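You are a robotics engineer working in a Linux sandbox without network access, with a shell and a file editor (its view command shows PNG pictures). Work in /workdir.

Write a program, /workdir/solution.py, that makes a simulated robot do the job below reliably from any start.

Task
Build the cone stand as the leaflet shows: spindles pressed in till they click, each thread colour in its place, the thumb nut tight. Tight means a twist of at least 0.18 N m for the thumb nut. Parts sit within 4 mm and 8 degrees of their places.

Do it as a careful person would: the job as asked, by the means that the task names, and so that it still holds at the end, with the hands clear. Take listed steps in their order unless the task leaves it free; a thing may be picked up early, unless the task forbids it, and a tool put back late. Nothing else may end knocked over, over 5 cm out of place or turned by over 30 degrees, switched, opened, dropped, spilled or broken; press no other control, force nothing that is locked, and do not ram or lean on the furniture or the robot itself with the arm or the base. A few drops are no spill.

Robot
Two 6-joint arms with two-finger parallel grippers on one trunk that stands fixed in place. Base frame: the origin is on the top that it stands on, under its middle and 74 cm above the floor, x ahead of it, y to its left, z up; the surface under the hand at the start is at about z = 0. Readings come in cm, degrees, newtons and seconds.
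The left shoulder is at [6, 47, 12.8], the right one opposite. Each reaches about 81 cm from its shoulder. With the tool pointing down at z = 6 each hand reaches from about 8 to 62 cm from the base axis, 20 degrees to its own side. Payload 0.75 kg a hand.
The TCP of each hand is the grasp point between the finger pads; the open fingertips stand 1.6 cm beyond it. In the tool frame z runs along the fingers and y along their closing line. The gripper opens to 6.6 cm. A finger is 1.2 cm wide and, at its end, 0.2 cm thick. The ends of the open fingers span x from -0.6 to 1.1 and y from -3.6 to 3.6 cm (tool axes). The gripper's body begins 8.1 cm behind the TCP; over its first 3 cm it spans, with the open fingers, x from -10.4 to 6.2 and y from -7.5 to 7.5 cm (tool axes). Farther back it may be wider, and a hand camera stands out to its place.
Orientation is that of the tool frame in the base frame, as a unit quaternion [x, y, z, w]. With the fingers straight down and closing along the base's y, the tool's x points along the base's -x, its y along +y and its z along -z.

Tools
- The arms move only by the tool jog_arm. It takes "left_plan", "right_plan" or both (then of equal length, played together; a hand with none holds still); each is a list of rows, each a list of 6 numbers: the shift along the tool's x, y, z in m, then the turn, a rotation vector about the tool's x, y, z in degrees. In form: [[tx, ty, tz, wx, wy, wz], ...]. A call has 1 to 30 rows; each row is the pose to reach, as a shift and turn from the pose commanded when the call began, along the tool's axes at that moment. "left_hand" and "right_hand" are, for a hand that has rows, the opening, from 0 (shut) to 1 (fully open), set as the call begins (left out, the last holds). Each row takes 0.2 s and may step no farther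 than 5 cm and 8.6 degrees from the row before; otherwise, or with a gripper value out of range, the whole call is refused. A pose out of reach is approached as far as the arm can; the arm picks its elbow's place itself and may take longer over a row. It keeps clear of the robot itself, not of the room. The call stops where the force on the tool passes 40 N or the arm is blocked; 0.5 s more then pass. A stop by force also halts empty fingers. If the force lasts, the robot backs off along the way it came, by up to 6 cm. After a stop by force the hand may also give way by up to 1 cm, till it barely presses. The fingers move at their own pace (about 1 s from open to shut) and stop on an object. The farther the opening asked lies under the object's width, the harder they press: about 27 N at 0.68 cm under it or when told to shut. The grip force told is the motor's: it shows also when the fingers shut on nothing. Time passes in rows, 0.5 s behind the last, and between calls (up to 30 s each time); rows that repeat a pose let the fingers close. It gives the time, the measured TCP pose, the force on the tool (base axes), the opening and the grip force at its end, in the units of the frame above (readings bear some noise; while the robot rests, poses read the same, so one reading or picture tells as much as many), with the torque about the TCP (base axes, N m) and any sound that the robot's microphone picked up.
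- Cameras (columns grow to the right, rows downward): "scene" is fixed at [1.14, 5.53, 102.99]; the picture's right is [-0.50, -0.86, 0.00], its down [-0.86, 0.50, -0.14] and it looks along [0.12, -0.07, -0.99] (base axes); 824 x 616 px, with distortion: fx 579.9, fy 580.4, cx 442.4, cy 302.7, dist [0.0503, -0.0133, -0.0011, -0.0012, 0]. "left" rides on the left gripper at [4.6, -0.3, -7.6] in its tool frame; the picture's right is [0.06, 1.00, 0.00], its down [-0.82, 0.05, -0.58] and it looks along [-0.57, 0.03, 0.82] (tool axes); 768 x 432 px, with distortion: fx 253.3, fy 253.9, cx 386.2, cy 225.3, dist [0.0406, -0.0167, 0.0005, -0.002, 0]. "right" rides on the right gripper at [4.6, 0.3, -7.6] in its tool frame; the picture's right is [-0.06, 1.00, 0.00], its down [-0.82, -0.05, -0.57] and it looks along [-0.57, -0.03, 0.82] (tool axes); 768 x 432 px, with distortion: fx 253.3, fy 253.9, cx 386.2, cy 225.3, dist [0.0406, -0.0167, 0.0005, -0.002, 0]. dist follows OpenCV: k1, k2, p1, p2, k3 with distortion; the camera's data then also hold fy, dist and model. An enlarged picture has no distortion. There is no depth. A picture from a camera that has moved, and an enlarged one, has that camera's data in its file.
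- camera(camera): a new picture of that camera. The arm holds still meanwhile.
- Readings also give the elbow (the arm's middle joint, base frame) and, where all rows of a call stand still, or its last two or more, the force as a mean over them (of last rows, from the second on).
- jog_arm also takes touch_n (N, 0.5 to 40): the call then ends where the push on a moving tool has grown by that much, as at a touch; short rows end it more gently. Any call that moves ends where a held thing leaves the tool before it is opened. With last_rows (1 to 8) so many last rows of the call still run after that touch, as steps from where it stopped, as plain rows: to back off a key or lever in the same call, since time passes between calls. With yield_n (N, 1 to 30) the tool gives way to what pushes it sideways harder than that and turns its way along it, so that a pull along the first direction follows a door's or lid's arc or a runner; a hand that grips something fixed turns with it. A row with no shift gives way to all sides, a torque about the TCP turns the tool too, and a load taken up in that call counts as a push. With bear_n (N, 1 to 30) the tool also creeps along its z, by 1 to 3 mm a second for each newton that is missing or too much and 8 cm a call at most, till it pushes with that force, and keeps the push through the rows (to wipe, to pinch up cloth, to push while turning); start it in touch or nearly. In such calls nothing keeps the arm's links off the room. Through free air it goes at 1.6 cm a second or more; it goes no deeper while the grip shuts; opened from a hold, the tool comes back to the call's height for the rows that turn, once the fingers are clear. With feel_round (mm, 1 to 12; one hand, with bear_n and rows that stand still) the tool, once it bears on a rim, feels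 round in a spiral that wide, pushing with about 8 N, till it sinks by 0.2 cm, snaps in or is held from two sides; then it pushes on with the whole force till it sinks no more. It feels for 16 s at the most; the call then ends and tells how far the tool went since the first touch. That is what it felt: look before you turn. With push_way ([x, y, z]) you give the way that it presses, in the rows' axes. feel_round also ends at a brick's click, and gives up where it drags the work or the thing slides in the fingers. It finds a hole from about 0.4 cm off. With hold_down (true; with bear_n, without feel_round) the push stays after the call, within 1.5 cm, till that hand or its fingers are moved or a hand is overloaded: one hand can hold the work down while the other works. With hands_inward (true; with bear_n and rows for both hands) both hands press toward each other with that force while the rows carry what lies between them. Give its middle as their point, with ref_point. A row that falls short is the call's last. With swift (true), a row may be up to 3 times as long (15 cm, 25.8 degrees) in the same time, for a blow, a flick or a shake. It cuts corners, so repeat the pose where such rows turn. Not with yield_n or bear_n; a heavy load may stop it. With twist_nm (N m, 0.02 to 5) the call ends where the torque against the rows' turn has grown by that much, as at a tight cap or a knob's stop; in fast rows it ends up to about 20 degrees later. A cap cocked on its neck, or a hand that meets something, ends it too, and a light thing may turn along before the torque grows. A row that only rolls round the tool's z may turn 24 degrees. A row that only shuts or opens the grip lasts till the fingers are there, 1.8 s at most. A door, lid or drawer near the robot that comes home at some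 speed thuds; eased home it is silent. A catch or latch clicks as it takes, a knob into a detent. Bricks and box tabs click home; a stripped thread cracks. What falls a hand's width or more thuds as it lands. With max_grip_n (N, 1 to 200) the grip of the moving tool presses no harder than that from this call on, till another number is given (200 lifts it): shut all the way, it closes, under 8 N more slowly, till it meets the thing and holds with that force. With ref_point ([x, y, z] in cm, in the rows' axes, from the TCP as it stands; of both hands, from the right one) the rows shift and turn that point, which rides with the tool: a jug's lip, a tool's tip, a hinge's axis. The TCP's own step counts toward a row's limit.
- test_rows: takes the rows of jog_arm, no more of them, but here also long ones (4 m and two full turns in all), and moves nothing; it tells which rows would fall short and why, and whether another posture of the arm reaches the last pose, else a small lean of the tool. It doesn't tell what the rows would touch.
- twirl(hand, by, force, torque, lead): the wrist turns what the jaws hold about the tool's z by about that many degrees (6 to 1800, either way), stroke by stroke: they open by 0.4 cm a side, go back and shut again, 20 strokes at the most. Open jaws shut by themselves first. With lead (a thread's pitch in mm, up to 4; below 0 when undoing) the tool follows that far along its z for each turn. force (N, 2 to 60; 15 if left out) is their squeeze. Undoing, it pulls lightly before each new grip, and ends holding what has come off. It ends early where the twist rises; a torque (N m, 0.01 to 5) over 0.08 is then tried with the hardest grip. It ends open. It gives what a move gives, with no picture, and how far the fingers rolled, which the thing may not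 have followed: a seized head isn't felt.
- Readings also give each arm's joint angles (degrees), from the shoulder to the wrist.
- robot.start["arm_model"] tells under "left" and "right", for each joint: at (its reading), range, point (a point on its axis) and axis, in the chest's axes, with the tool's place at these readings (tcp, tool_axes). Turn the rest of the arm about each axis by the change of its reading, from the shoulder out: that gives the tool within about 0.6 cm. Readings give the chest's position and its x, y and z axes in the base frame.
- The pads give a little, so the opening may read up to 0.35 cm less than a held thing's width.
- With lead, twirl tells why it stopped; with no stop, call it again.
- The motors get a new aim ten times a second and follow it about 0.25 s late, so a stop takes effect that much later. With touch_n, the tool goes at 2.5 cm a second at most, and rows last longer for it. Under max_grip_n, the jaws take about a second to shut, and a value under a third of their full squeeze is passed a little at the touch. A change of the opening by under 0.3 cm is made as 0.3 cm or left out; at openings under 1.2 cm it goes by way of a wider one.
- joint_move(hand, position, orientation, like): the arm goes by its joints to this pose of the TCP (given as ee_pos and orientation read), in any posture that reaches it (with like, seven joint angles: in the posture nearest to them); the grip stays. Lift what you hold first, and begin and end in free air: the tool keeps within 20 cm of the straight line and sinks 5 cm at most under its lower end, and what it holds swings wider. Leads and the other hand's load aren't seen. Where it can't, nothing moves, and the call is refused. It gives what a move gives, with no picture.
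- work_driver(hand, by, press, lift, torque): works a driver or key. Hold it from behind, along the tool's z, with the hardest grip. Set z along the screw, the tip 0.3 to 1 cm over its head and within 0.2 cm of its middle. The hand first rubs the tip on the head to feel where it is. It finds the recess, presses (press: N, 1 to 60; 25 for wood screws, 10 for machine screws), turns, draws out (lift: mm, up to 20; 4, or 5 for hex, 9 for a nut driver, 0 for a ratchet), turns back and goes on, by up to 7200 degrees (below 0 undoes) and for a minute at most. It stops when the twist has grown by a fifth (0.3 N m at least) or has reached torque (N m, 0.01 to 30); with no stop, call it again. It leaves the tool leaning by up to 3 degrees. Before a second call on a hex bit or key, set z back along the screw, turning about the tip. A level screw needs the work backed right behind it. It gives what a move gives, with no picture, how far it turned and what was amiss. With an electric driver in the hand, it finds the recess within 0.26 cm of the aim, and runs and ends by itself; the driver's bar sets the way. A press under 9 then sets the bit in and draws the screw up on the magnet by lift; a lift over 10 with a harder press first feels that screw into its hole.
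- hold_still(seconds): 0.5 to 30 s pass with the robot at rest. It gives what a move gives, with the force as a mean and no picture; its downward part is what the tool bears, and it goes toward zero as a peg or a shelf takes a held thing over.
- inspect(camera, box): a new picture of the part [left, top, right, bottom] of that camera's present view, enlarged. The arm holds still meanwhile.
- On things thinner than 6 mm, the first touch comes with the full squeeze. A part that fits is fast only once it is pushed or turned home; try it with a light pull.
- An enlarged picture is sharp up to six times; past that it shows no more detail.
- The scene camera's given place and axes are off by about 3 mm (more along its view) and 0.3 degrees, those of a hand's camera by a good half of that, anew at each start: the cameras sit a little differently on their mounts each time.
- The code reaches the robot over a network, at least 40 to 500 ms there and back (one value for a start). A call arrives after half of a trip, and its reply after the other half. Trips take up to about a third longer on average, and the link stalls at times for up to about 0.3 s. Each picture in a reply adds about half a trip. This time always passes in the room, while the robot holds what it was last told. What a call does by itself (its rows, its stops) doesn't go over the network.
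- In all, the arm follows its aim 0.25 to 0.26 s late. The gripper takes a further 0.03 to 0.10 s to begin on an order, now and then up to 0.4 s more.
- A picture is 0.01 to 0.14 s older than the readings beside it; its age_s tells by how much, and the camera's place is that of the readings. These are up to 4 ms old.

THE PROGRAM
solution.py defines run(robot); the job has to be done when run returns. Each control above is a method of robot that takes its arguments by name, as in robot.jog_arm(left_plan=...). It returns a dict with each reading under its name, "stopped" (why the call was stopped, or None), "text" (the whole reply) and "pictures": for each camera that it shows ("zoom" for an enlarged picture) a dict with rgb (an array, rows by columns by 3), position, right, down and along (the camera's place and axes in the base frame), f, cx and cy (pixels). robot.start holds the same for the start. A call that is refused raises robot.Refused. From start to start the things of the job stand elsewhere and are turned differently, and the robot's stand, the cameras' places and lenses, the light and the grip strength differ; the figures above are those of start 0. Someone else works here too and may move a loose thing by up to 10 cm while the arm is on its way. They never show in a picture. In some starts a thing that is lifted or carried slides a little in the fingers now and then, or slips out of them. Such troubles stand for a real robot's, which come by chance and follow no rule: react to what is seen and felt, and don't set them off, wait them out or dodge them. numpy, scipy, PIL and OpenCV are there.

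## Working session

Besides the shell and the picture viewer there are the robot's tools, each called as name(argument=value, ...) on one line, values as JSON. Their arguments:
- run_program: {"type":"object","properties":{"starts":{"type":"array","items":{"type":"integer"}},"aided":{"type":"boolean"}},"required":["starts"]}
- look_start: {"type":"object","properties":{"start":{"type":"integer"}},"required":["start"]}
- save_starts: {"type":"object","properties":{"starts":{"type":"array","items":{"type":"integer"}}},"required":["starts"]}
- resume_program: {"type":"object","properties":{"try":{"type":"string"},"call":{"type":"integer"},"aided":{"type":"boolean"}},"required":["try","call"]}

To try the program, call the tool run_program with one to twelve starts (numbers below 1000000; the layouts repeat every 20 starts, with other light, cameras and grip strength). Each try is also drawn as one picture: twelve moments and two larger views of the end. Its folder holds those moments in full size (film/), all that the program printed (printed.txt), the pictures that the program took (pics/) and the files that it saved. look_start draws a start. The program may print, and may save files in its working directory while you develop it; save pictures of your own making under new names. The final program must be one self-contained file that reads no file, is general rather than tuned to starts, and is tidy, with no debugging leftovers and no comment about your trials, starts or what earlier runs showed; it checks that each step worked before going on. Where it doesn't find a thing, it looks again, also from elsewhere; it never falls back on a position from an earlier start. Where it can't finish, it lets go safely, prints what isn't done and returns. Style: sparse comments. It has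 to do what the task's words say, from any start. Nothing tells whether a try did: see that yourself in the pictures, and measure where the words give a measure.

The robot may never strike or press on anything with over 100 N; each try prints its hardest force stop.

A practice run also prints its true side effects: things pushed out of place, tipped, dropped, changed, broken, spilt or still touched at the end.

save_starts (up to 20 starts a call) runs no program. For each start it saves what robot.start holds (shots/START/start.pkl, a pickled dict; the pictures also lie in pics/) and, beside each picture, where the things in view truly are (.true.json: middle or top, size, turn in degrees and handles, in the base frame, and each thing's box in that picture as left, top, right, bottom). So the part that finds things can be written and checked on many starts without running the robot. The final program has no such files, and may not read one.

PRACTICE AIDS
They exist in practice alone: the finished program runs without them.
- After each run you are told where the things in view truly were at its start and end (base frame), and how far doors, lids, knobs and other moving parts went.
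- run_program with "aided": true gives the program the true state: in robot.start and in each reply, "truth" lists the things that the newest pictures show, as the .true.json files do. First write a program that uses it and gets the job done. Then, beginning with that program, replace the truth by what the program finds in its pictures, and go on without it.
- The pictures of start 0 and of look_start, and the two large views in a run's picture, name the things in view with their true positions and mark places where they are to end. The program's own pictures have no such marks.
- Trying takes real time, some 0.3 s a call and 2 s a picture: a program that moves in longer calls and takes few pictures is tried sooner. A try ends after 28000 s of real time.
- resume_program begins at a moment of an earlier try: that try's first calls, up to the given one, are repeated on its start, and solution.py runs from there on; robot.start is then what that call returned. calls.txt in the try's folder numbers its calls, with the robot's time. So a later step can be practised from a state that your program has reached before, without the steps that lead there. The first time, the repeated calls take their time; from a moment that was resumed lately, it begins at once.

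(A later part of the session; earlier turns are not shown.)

```bash
cd /workdir; wc -l src/*.py; cat src/i_fit.py
```

```text
   145 src/a_geo.py
   147 src/b_kinds.py
   191 src/c_view.py
   258 src/d_arm.py
    83 src/dev.py
   176 src/e_room.py
    88 src/f_cal.py
   223 src/g_find.py
   277 src/h_pick.py
   285 src/i_fit.py
   327 src/j_job.py
  2200 total
# ---------------------------------------------------------------- fitting parts

STANDOFF = 2.2
PLAY = {BASE: (0.05, 0.05, 0.005, 0.01, 0.01, 0.2), SPINDLE: (0.01, 0.01, 0.01, 0.7, 0.7, 0.01),
        MAST: (0.01, 0.01, 0.01, 0.4, 0.4, 0.5), BAR: (0.03, 0.03, 0.08, 1.2, 1.2, 1), NUT: (0.02, 0.02, 0.2, 0.5, 0.5, 0.01)}
OTHER_PLAY = 0.1, 0.1, 0.2, 0.8, 0.8, 0.01
IN_HAND = 0.12, 0.03, 0.12, 0.4, 1.3, 0.4
HAND_ERROR = 0.15, 0.15, 0.13, 0.27, 0.27, 0.27


def watch(room, watcher, point, known):
    """Brings a free hand's camera to where it sees the point, if possible across the known heading; whether it did."""
    cloud, screens = room.cloud(watcher), room.screens([watcher])
    targets = point + box((-0.8, 0.8), (-0.8, 0.8), (-0.9, 0.3, 1.6))
    poses = [sighting(watcher, point, heading, tilt, distance, off_axis) for heading in range(0, 360, 15)
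             for tilt, off_axis in ((10, 32), (25, 28), (40, 22), (55, 16), (66, 16)) for distance in (21, 27, 34)]
    options = []
    for T in poses + [watcher.tool]:
        ray = put(T, watcher.mount[:3, 3]) - point
        if angle_of(-ray, put(pose(R=T), spin(-24, 1)[:3, 2])) < 17:
            alike = max(0, abs((heading_of(ray) - known) % 180 - 90) - 25) / 10
            stays = np.allclose(T, watcher.tool)
            options.append((watcher.strain(T) + norm(ray) / 12 + abs(angle_of(ray, UP) - 58) / 25 + alike - 1.5 * stays, T))
    best = 14, None
    for cost, T in sorted(options, key=lambda option: option[0]):
        if cost >= best[0]:
            break
        eye = put(T, watcher.mount[:3, 3])
        hidden = np.any([solid.hides(put(inv(at), targets), put(inv(at), eye), grown) for solid, at, grown in screens], 0)
        cost += 8 * hidden.mean()
        if cost < best[0] and room.clearance(watcher, watcher.joints_for(T), WIDEST, cloud) > 2.2:
            best = cost, T
    DEV.note('watch', best[0], best[1] is not None and np.array([heading_of(put(best[1], watcher.mount[:3, 3]) - point), angle_of(put(best[1], watcher.mount[:3, 3]) - point, UP)]).round())  #dev
    if best[1] is not None and not np.allclose(best[1], watcher.tool):
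        room.travel(watcher, best[1], WIDEST)
    return best[1] is not None


def rough_shift(links, shifts, index):
    """The shift at which most edges match for one of the changes of the links, given the shifts of the others."""
    D = [pose(shift) for shift in shifts]
    links = [(view, edges, lambda own, place=place: place(D[:index] + own + D[index + 1:])) for view, edges, place in links]
    best, enough = (0.35, np.zeros(3)), 0.68 if sum(len(edges) for _, edges, _ in links) > 150 else 0.86
    for shift in sorted(0.55 * box(*[(0, -1, 1)] * 3), key=norm)[:19]:
        (change,), matched = align(links, [(0.25, 0.25, 0.25, 0.05, 0.05, 0.05)], (0.45, 0.3, 0.2), np.r_[shift, 0, 0, 0])
        if share_of(matched) > best[0] + 0.04:
            best = share_of(matched), change[:3, 3]
        if best[0] > enough:
            break
    return best[1]


def gauge(room, arm, views, marks, scales):
    """Fits the marks, the held part and the poses of the cameras to the views, of which the first is the arm's.

    Gives the share of the edges that matched for each of these things.
    """
    held = [arm.held] * bool(arm.held)
    things = marks + held
    spreads = [PLAY.get(mark.kind, OTHER_PLAY) for mark in marks] + [IN_HAND] * len(held) + [HAND_ERROR] * len(views)
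    for scale in scales:
        tools = {view: view.T @ inv(view.mount) for view in views}

        def tool(D, view):
            return tools[view] @ D[len(things) + views.index(view)]

        def placed(D, thing):
            if thing is arm.held:
                return tool(D, views[0]) @ about(PINCH, D[len(marks)]) @ inv(arm.grasp)
            T = thing.T
            while thing in marks:
                T, thing = about(thing.T[:3, 3], D[marks.index(thing)]) @ T, thing.carrier
            return T

        def link(thing, view):
            other = views[-1] if view is views[0] else views[0]
            edges = edges_in(view, thing.kind, thing.T, room.screens([thing] + room.arms) + other.hand_screen)
            return view, edges, lambda D: inv(tool(D, view) @ view.mount) @ placed(D, thing)

        links = {(thing, view): link(thing, view) for thing in things for view in views}
        start = np.zeros((len(spreads), 6))
        for k in range(len(views))[::-1] if scale == 1 else ():
            seen = [links[mark, views[k]] for mark in marks]
            if held and k == 0 < len(views) - 1 and sum(len(edges) for _, edges, _ in seen) < 8:
                seen = [links[arm.held, view] for view in views[1:]]
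            start[len(things) + k, :3] = rough_shift(seen, start[:, :3], len(things) + k)
        D, matched = align(list(links.values()), scale * np.array(spreads), scale * np.array([0.55, 0.4, 0.3, 0.22]), start)
        if scale < 1: DEV.shot('gauge ' + things[-1].name)  #dev
        DEV.note('  gauge', *[x for t, d in zip([t.name[-4:] for t in things] + ['cam'] * 3, D) for x in (t, np.r_[d[:3, 3], angles(d)])], ' '.join('%d/%d' % (m.sum(), len(m)) for m in matched), 'rough', start[len(things):, :3].ravel() if scale == 1 else '')  #dev
        shares = {thing: share_of(matched[i * len(views):(i + 1) * len(views)]) for i, thing in enumerate(things)}
        poses = {thing: placed(D, thing) for thing in things if shares[thing] > 0.35}
        for thing, T in poses.items():
            room.move(thing, T)
            if thing is arm.held:
                arm.grasp = inv(T) @ tool(D, views[0])
        for k, view in enumerate(views):
            if share_of(matched[k::len(views)]) > 0.4:
                view.T = tool(D, view) @ view.mount
        arm.trust(views[0])
    if len(views) > 1:
        room.other(arm).trust(views[-1])
    return shares


def find_in_hand(room, arm, views, enough):
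    """Looks for the held part wherever it may have slid or swung between the fingers."""
    part, screens, pinch = arm.held, room.screens([arm.held]), arm.tool @ pose(PINCH)
    step = min(55 / norm(part.corners - pinch[:3, 3], axis=1).max(), 10)
    slips = box((0, -0.8, 0.8, -1.6, 1.6), step * np.arange(-80 // step, 80 / step + 1), (0, 0.8, 1.6, 2.4, -0.8))
    best = 0.5, part.T
    for x, swing, z in sorted(slips, key=lambda slip: norm(slip * (1, 0.025, 0.6)))[:280]:
        M = spin(swing, 1) @ pose((x, 0, z)) @ inv(pinch) @ part.T
        links = [(view, edges_in(view, part.kind, pinch @ M, screens), lambda D, view=view: inv(view.T) @ pinch @ D[0] @ M)
                 for view in views]
        D, matched = align(links, [(0.25, 0.03, 0.25, 0.4, 3, 0.4)], (0.6, 0.35, 0.2, 0.1))
        if share_of(matched) > best[0] + 0.03:
            best = share_of(matched), pinch @ D[0] @ M
        if best[0] > enough:
            break
    DEV.note('  in hand', best[0], (inv(pinch) @ best[1] @ inv(part.T) @ pinch)[:3, 3], angles(inv(pinch) @ best[1] @ inv(part.T) @ pinch))  #dev
    arm.grasp = inv(best[1]) @ arm.tool
    arm.follow()


def measure(room, arm, seat, sides=1):
    """Measures a seat and the parts at it with the hand's camera, and with the other hand's from so many sides."""
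    base, watcher, mouth = room.base, room.other(arm), put(seat.T, seat.entry * UP)
    near = mouth + box((-6, 6), (-6, 6), (-3, 6))
    views, known = [], heading_of(arm.tool[:3, 1]) + 90
    for _ in range(sides):
        if watch(room, watcher, mouth, known):
            views.append(watcher.look(np.vstack([near, base.corners]) if mouth[2] < 15 else near))
            known = heading_of(views[-1].T[:3, 3] - mouth)
    views.insert(0, arm.look())
    marks = [base] + [thing for thing in room.riders(base) if norm((thing.T[:3, 3] - mouth)[:2]) < 2.5]
    shares = gauge(room, arm, views, marks, (1, 0.4))
    if max(shares[mark] for mark in marks) < 0.4:
        if sides == 2:
            raise Lost(base)
        return measure(room, arm, seat, 2)
    enough = 0.78 if arm.held and arm.held.kind in (SPINDLE, MAST) else 0.62  # a rod that has slid differs only at its ends
    if arm.held and shares[arm.held] < enough:
        find_in_hand(room, arm, views, enough + 0.08)
        shares = gauge(room, arm, views, marks, (0.4,))
    return shares


def line_up(room, arm, seat, sides):
    """Brings the held part over its seat, and measures both."""
    part = arm.held
    for _ in range(4):
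        _, T, drop = placing(room, arm, part.kind, seat, arm.grasp, min(arm.width + 1, WIDEST), room.cloud(but=[part]))
        if T is None:
            raise Unfit('the %s cannot be fitted as it is held' % part.name)
        turned = inv(seat.T) @ T @ inv(arm.grasp)
        aside = pose(2.4 * T[:3, 1] * np.sign(T[:3, 1] @ (arm.shoulder - T[:3, 3])) * (part.kind is BAR))  # or it hides the mast
        room.travel(arm, aside @ seat.above(T, seat.entry + STANDOFF))
        shares = measure(room, arm, seat, sides)
        off = inv(aside @ seat.above(seat.T @ turned @ arm.grasp, seat.entry + STANDOFF)) @ arm.tool
        DEV.note('lined', part.name, np.array(list(shares.values())), off[:3, 3], angles(off), 'release', drop)  #dev
        if shares[part] < 0.45 or shares[seat.carrier] < 0.35 and sides == 1:
            sides = 2
        elif norm(off[:3, 3]) < 1.6 and norm(angles(off)) < 5:
            return Insertion(room, arm, seat, turned, drop)
    raise Unfit('the %s does not show over its place' % part.name)


class Insertion:
    """A held part on its way into its seat. Heights count from the mouth that it is to pass."""

    def __init__(self, room, arm, seat, turned, drop=0.0):
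        self.room, self.arm, self.part, self.seat = room, arm, arm.held, seat
        self.turned, self.drop = turned, drop
        self.mouth, self.aside = seat.entry, np.eye(4)

    def goal(self, height):
        return self.seat.above(self.seat.T @ self.aside @ self.turned @ self.arm.grasp, self.mouth + height)

    @property
    def foot(self):
        return inv(self.arm.grasp)[:3, 3]

    @property
    def height(self):
        return self.seat.height_of(self.part) - self.mouth

    def sink(self, depth, step=0.25):
        """Lets the part down in steps till it is that deep or stalls."""
        stalls = 0
        while self.height > -depth and stalls < (2 if self.height < 0.2 else 4):
            before = self.height
            self.arm.creep(self.goal(max(before - step, -depth - 0.25)), self.foot)
            stalls = stalls + 1 if self.height > before - max(0.1, 0.25 * min(step, before + depth)) else 0
        DEV.note('  sunk', self.height, put(inv(self.seat.T), self.part.T[:3, 3])[:2], 'Fz', self.arm.force[2])  #dev

    def tap(self, depth, attempt, count=3, lift=0.45):
        """Taps the foot on and round the mouth, wider with each attempt, till it sinks in that deep; whether it did."""
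        for k in range(count):
            self.aside = pose(put(spin(137 * (count * attempt + k)), (min(0.06 + 0.02 * attempt, 0.18) * (k > 0), 0, 0)))
            self.sink(depth + 0.2)
            self.aside, touch = np.eye(4), self.height
            if touch < -depth:
                return True
            for _ in range(2):
                if self.height < touch + 0.2:
                    self.arm.play([self.arm.steered(self.goal(max(touch, 0) + lift), self.foot)] * 2)
        return False

    def is_in(self, depth):
        """Whether the cameras see the part in the mouth, and not just pushed aside in the fingers."""
        share = measure(self.room, self.arm, self.seat)[self.part]
        off = inv(self.seat.T) @ self.part.T
        DEV.note('  is in', share, self.height, off[:2, 3], angle_of(off[:3, 2], UP))  #dev
        return share > 0.4 and self.height < 0.3 - depth and norm(off[:2, 3]) < 0.6 and angle_of(off[:3, 2], UP) < 12

    def press(self, forces, depth):
        """Presses down ever harder till it clicks or is that deep."""
        for newtons in forces:
            self.arm.bear(self.goal(self.height), self.foot, newtons)
            DEV.note('  press', newtons, self.height, put(inv(self.seat.T), self.part.T[:3, 3])[:2], 'Fz', self.arm.force[2])  #dev
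            if self.arm.clicked or self.arm.reply['stopped'] or self.height < -depth:
                break


def enter(room, arm, seat, depth):
    """Leads the held part that deep into the seat's mouth."""
    for attempt in range(7):
        insertion = line_up(room, arm, seat, 2 if attempt or arm.held.kind is NUT else 1)
        arm.slide(insertion.goal(0.8), 0.6)
        if insertion.tap(depth, attempt) and insertion.is_in(depth):
            return insertion
        arm.slide(raised(arm.tool, seat.entry + STANDOFF - max(seat.height_of(arm.held), 0)), 0.8)
    raise Unfit('the %s does not go in' % arm.held.name)


def let_go(arm, back=4):
    arm.held = None
    arm.relax()
    arm.jaws(min(arm.width + 1.1, WIDEST))
    arm.slide(arm.tool @ pose((0, 0, -back)), 1.0)


def withdraw(room, arm):
    """Draws the hand straight out of whatever it is at: up with a part in it, else backward."""
    if not arm.held and arm.squeeze > 2 and arm.gap > 0.6:
        arm.jaws(min(arm.gap + 1.5, WIDEST))
    arm.relax()
    cloud = room.cloud(but=[arm.held])
    for distance in range(12):
        T = raised(arm.tool, distance) if arm.held else arm.tool @ pose((0, 0, -distance))
        if room.clearance(arm, arm.joints_for(T), arm.gap, cloud, arm.load) > 1:
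            if distance and arm.strain(T) < np.inf:
                arm.slide(T, 1.0)
            break


def confirm(room, arm, part, seat):
    """Checks that a part that has left the hand sits in its place."""
    for sides in (1, 2):
        part.T, part.carrier = seat.T, seat.carrier
        share = measure(room, arm, seat, sides).get(part, 0)
        DEV.note('SEATED?', part.name, share, (inv(seat.T) @ part.T)[:3, 3], angles(inv(seat.T) @ part.T)); dev_near(part)  #dev
        if share > 0.5 and abs(seat.height_of(part)) < (0.7 if part.kind is BAR else 0.35):  # the bar hangs askew at first
            return
    raise Lost(part)


def set_down(room, arm, places):
    """Puts the held part on the first of the places that the arm can take it to."""
    part, cloud = arm.held, room.cloud(but=[arm.held])
    topples = part.kind is MAST and abs(part.T[2, 2]) > 0.5
    for place in places + ([] if topples else free_places(room, part, part.T)[:150]):
        _, T, _ = placing(room, arm, part.kind, place, arm.grasp, min(arm.width + 1.1, WIDEST), cloud, 12)
        if T is not None:
            break
    else:
        raise Trouble('there is no place for the %s' % part.name)
    room.travel(arm, raised(T, 3))
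    insertion = Insertion(room, arm, place, inv(place.T) @ T @ inv(arm.grasp))
    insertion.sink(-0.6, 0.8)
    insertion.sink(0.4)
    let_go(arm)
    part.T = place.T @ insertion.turned
```

```bash
cd /workdir; cat src/j_job.py
```

```text
# ---------------------------------------------------------------- the thumb nut

NUT_FOOT = TENON + 0.15
THREAD, PITCH = 0.6, 0.1  # how far the nut has to be screwed down, and how far it goes in a turn
NUT_OPENING = 4.4
TWISTS = 0.17, 0.34, 0.34, 0.19  # N m: running the nut down, two pulls, and the proof that it is tight


def strokes_for(room, nut, at, span):
    """The arm and the grip that turn the nut farthest in one stroke, with the first and the last angle."""
    cloud, best = room.cloud(but=[nut]), (np.inf,)
    for arm, grip in product(room.arms, grips(NUT)):
        costs = []
        for angle in range(0, 360, 10):
            T = at(grip, angle, THREAD)
            cost = max(arm.strain(T), arm.strain(T @ pose((0, 0, -3))) - 4)
            costs.append(cost if cost < 4 and room.clearance(arm, arm.joints_for(T), NUT_OPENING, cloud) > 0.2 else np.inf)
        for first, length in product(range(36), range(4, span // 10 + 1)):
            cost = grip.cost + max(costs[k % 36] for k in range(first, first + length + 1)) - length
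            if cost < best[0]:
                best = cost, arm, grip, 10 * (first + length), 10 * first
    if best[0] == np.inf:
        raise Trouble('the thumb nut is out of reach')
    return best[1:]


def tighten(room, span):
    """Screws the nut down in strokes of up to that span, pulls it tight and tries whether it stands the twist."""
    nut, axis = room.all(NUT)[0], Seat(room.all(MAST)[0], pose(NUT_FOOT * UP), 1.0)

    def at(grip, angle, height):
        return axis.above(pose(axis.T[:3, 3], room.base.T) @ spin(angle) @ grip.T, height)

    def arc(begin, end, step):
        return [arm.joints_for(at(grip, angle, height)) for angle in np.linspace(begin, end, int(abs(end - begin) / step) + 2)[1:]]

    def seen_height(sides):
        for sides in range(sides, 3):
            if measure(room, arm, axis, sides)[nut] > 0.5:
                DEV.note('  nut', axis.height_of(nut), sides)  #dev
                return np.clip(axis.height_of(nut), 0, THREAD + 0.2)
        raise Lost(nut)

    arm, grip, first, last = strokes_for(room, nut, at, span)
    DEV.note('strokes', arm.name, angle_of(grip.T[:3, 2], -UP), first, last)  #dev
    room.travel(arm, at(grip, first, THREAD) @ pose((0, 0, -3)), NUT_OPENING)
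    height, stage = seen_height(1), 0
    arm.slide(at(grip, first, height), 0.7)
    for stroke in range(int(1.5 * 360 * THREAD / PITCH / (first - last)) + 12):
        if stage == 1 or stage == stroke % 4 == 0:
            height = seen_height(stage)
            stage *= int(height < 0.3)
        arm.trim(at(grip, first, height), PINCH, 0.12, 3)
        if norm(put(at(grip, first, height), PINCH) - put(arm.tool, PINCH)) > 0.6:
            raise Trouble('the hand does not get to the thumb nut')
        arm.play([arm.u] * 3, 0, touching=True, max_grip_n=200)
        if not 2 < arm.gap < 3:
            raise Trouble('the fingers missed the thumb nut')
        end = first - 40 if stage else last
        path = arc(first, end, 4)
        stopped = arm.play(path + path[-1:], touching=True, twist_nm=TWISTS[stage])
        angle = first - (first - end) * (norm(np.array(path) - arm.u, axis=1).argmin() + 1) / len(path) if stopped else end
        DEV.nut(arm, 'stroke %d %d %.0f %s' % (stroke, stage, first - angle, stopped and stopped[11:17] + stopped[29:55]))  #dev
        if stopped and 'torque' not in stopped or arm.gap < 2:
            raise Trouble('the fingers slid off the thumb nut')
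        stage = stage + 1 if stopped or stage in (1, 2) else 0
        height = max(height - PITCH * (first - angle) / 360, 0)
        arm.jaws(NUT_OPENING)
        arm.play(arc(angle, first, 7.5))
        if stage == len(TWISTS):
            DEV.nut(arm, 'stroke end')  #dev
            return arm.slide(arm.tool @ pose((0, 0, -3)), 1.0)
    raise Trouble('the thumb nut does not get tight')


# ---------------------------------------------------------------- the job

def find_base(room):
    """Finds the base and the mat that it stands on."""
    room.things, room.mat = [], None
    for least, swings in product((0.78, 0.6), (((0, 0), (0, 0)), ((70, 0), (0, 0)), ((-35, 0), (25, 14)))):
        for arm, swing in zip(room.arms, swings):
            room.travel(arm, arm.home + np.pad(swing, (0, 4)), WIDEST)
        view = room.scene()
        if not survey(room, [view], least, least < 0.7, PARTS[:1]):
            break
    else:
        raise Trouble('the base is not to be seen')
    shift = (MAT - room.base.T[2, 3]) * UP
    room.scene_shift, view.T, room.base.T = room.scene_shift + shift, pose(shift) @ view.T, pose(shift) @ room.base.T
    survey(room, [view], 0.65, parts=PARTS[:2])
    guess = pose(room.base.middle * (1, 1, 0))
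    guess = likeliest(scan(view, BOARD, [guess], 18, 0.8) + [(0.1, guess)])[1]
    room.mat = Thing('mat', BOARD, refine(view, BOARD, guess, room.screens(), 0.01, 0.01, (1.2, 0.8, 0.5, 0.3))[1])
    room.arms[1].leeway = LEEWAY + np.clip(1.5 - room.mat.middle[1], 0, 4)  # the farther the mat lies toward the wall, the farther that is
    return view


def get_ready(room):
    """Calibrates both arms and finds all parts."""
    views = [find_base(room)]
    survey(room, views, 0.8)
    for arm in room.arms:
        views += calibrate(room, arm)[:2]
        room.park(arm)
    shift = np.mean([arm.shift for arm in room.arms], 0) * (1, 1, 0)
    room.scene_shift = room.scene_shift - shift
    for arm in room.arms:
        arm.shift = arm.shift - shift
    for item in room.things + views + [room.mat]:
        item.T = pose(-shift) @ item.T
    missing = survey(room, views[1:], 0.8)
    for arm in room.arms:
        for view in overview(room, arm) if missing else ():
            views.append(view)
            missing = survey(room, [view], 0.8)
            if not missing:
                break
        room.park(arm)
    missing = missing and survey(room, views, 0.62) and survey(room, views, 0.6, True)
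    if set(missing) - {'leaflet'}:
        raise Trouble('this is not to be seen: ' + ', '.join(missing))


def empty_hands(room):
    for arm in room.arms:
        if arm.held:
            set_down(room, arm, free_places(room, arm.held))


def put_aside(room, thing, seat, later=()):
    """Takes the thing to a stopover on its way to the seat; whether there is one."""
    place = stopover(room, thing, seat, later)
    DEV.note('stopover', thing.name, place and put(place.place, thing.kind.solid.middle), place and heading_of(place.T[:3, 0]))  #dev
    arm = place and pick(room, [thing], place)
    if arm:
        set_down(room, arm, [place] + free_places(room, thing))
    return bool(arm)


def clear_round(room, thing):
    """Takes a loose part away that is close beside the thing; whether there was one."""
    outline = put(thing.T, thing.kind.solid.cloud)
    for other in room.things:
        if other is not thing and other.kind.round and not other.carrier and other.kind.solid.distance(other.T, outline) < 2.5:
            places = [place for place in free_places(room, other) if norm(place.T[:3, 3] - thing.middle) > 12]
            for place in places[:30:3]:
                arm = pick(room, [other], place)
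                if arm:
                    set_down(room, arm, [place] + places)
                    return True
    return False


def fetch(room, things, seat):
    """Takes one of the things, by way of a stopover on the mat if no grip suits both its place and its seat."""
    empty_hands(room)
    for attempt in range(4):
        refresh(room, room.scene())
        arm = pick(room, things, seat)
        if arm:
            return arm
        if not any(put_aside(room, thing, seat) for thing in things):
            if not attempt:
                look_over(room, things[0])
            elif not clear_round(room, things[0]):
                things[0].margin = max(things[0].margin - 0.3, -0.6)
    raise Trouble('no grip suits the %s' % things[0].name)


def make_room(room, to_come):
    """Lays the long parts out anew that no grip would suit once the steps before theirs are done."""
    empty_hands(room)
    later = {}
    for _, kind, seat, _ in to_come:
        thing = next(thing for thing in room.loose(kind) if thing not in later)
        with supposing(later):
            easy = kind not in (MAST, BAR) or plan(room, [thing], seat, 8)[1]
            seated = seat.T
        if not easy:
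            put_aside(room, thing, seat, later)
        later[thing] = seated


def recover(room, trouble):
    for arm in room.arms:
        withdraw(room, arm)
    if isinstance(trouble, Lost):
        look_again(room, trouble.thing)
    elif isinstance(trouble, Unfit):
        empty_hands(room)
    else:
        for arm in sorted(room.arms, key=lambda arm: bool(arm.held)):
            room.park(arm)


def persist(room, task, tries=8):
    """Does the task, and takes it up again after a mishap."""
    trouble = None
    for _ in range(tries):
        try:
            if trouble:
                recover(room, trouble)
            return task()
        except Trouble as error:
            trouble = error
            DEV.trouble(room, error)  #dev
    raise trouble


def fit(room, kind, seat, how):
    """Fits a part of that kind; after a mishap it goes on with the same part."""
    things, arm = room.loose(kind), None

    def task():
        nonlocal things, arm
        if not (arm and (arm.held or things[0].carrier)):
            arm = None
            arm = fetch(room, things, seat)
            things, arm.clicked = [arm.held], False
        part = things[0]
        try:
            if arm.held:
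                how(room, arm, seat)
                let_go(arm)
        except Lost as lost:
            if lost.thing is not part or norm((part.T - seat.T)[:2, 3]) > 3:
                raise
            arm.jaws(min(arm.width + 1.1, WIDEST))
        confirm(room, arm, part, seat)
        if kind is SPINDLE and not arm.clicked:
            part.T, part.carrier = raised(part.T, 0.5), None
            raise Trouble('the spindle has not clicked')

    persist(room, task)


def press_in(room, arm, seat):
    insertion = enter(room, arm, seat, 0.22)
    for most in (20, 26, 32):
        insertion.press(np.linspace(6, most, 4), seat.entry + 0.5)
        DEV.note('CLICK', arm.clicked)  #dev
        if arm.clicked:
            return
        arm.relax()
        if not insertion.is_in(0.22):
            raise Trouble('the spindle is not in its hole')
    arm.clicked = insertion.height < 0.1 - seat.entry


def slide_on(room, arm, seat):
    insertion = enter(room, arm, seat, min(0.7, seat.entry / 2))
    insertion.sink(seat.entry - insertion.drop, 1.2)


def seat_bar(room, arm, seat):
    """Leads the bar over the stud, then onto the tenon, which has hardly any play."""
    insertion = enter(room, arm, seat, 1.0)
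    insertion.mouth = TENON - SHAFT
    for attempt in range(12):
        sunk = insertion.tap(0.5, attempt % 4, 2, 0.3)
        if insertion.is_in(0.5) and sunk:
            return insertion.sink(insertion.mouth - 0.1)
    raise Trouble('the guide bar does not go onto the tenon')


def on_spindle(room, hole, height):
    """The seat on the hole's spindle at that height over the base's foot."""
    spindle = min(room.all(SPINDLE), key=lambda thing: norm(thing.T[:3, 3] - put(room.base.T, (*hole, 0))))
    return Seat(spindle, pose((0, 0, height - SPINDLE_FOOT)), SPINDLE_FOOT + 8.5 - height, (0.3, 1.2, 2.2))


def steps(room):
    """The leaflet's steps: what each is called, the kind of part, its seat and the way to fit it."""
    base, mast = room.base, room.all(MAST)[0]
    for hole in sorted(HOLES, key=lambda hole: put(base.T, (*hole, 0))[1]):
        yield 'spindles', SPINDLE, Seat(base, pose((*hole, SPINDLE_FOOT)), PLATE - SPINDLE_FOOT), press_in
    for name, kinds, height in (('foam pads', [PAD] * 3, PLATE), ('cone holders', [HOLDER] * 3, PLATE + 1), ('cones', CONES, PLATE + 1)):
        for k in (1, 0, 2):
            yield name, kinds[k], on_spindle(room, HOLES[k], height), slide_on
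    yield 'mast', MAST, Seat(base, pose((*SOCKET, PLATE)), SOCKET_TOP - PLATE), slide_on
    yield 'guide bar', BAR, Seat(mast, pose(SHAFT * UP), STUD - SHAFT), seat_bar
    yield 'thumb nut', NUT, Seat(mast, pose((NUT_FOOT + THREAD) * UP), STUD - NUT_FOOT - THREAD), slide_on


def build(room, to_do):
    persist(room, lambda: get_ready(room), 3)
    DEV.stage(room, 'ready')  #dev
    for index, (name, kind, seat, how) in enumerate(steps(room)):
        if index < DEV.first or index in DEV.skip: continue  #dev
        del to_do[:to_do.index(name)]
        if kind is CONES[1]:
            with suppress(Trouble):
                persist(room, lambda: make_room(room, list(steps(room))[index:]), 4)
        fit(room, kind, seat, how)
        DEV.stage(room, 'step%d' % index)  #dev
    spans = iter((110, 60, 40, 40, 40))

    def screw_on():
        if room.loose(NUT):
            fit(room, NUT, seat, slide_on)
        tighten(room, next(spans))

    persist(room, screw_on, 5)


def leave(room):
    """Puts down what is still held and takes the hands away."""
    for arm in room.arms:
        with suppress(Trouble):
            withdraw(room, arm)
    with suppress(Trouble):
        empty_hands(room)
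    for arm in room.arms:
        with suppress(Trouble):
            room.park(arm)


def run(robot):
    room = Room(robot)
    to_do = ['spindles', 'foam pads', 'cone holders', 'cones', 'mast', 'guide bar', 'thumb nut']
    try:
        build(room, to_do)
        print('The cone stand is built.')
    except Trouble as trouble:
        print('Stopped, as %s. Not done: %s.' % (trouble, ', '.join(to_do)))
    leave(room)
```

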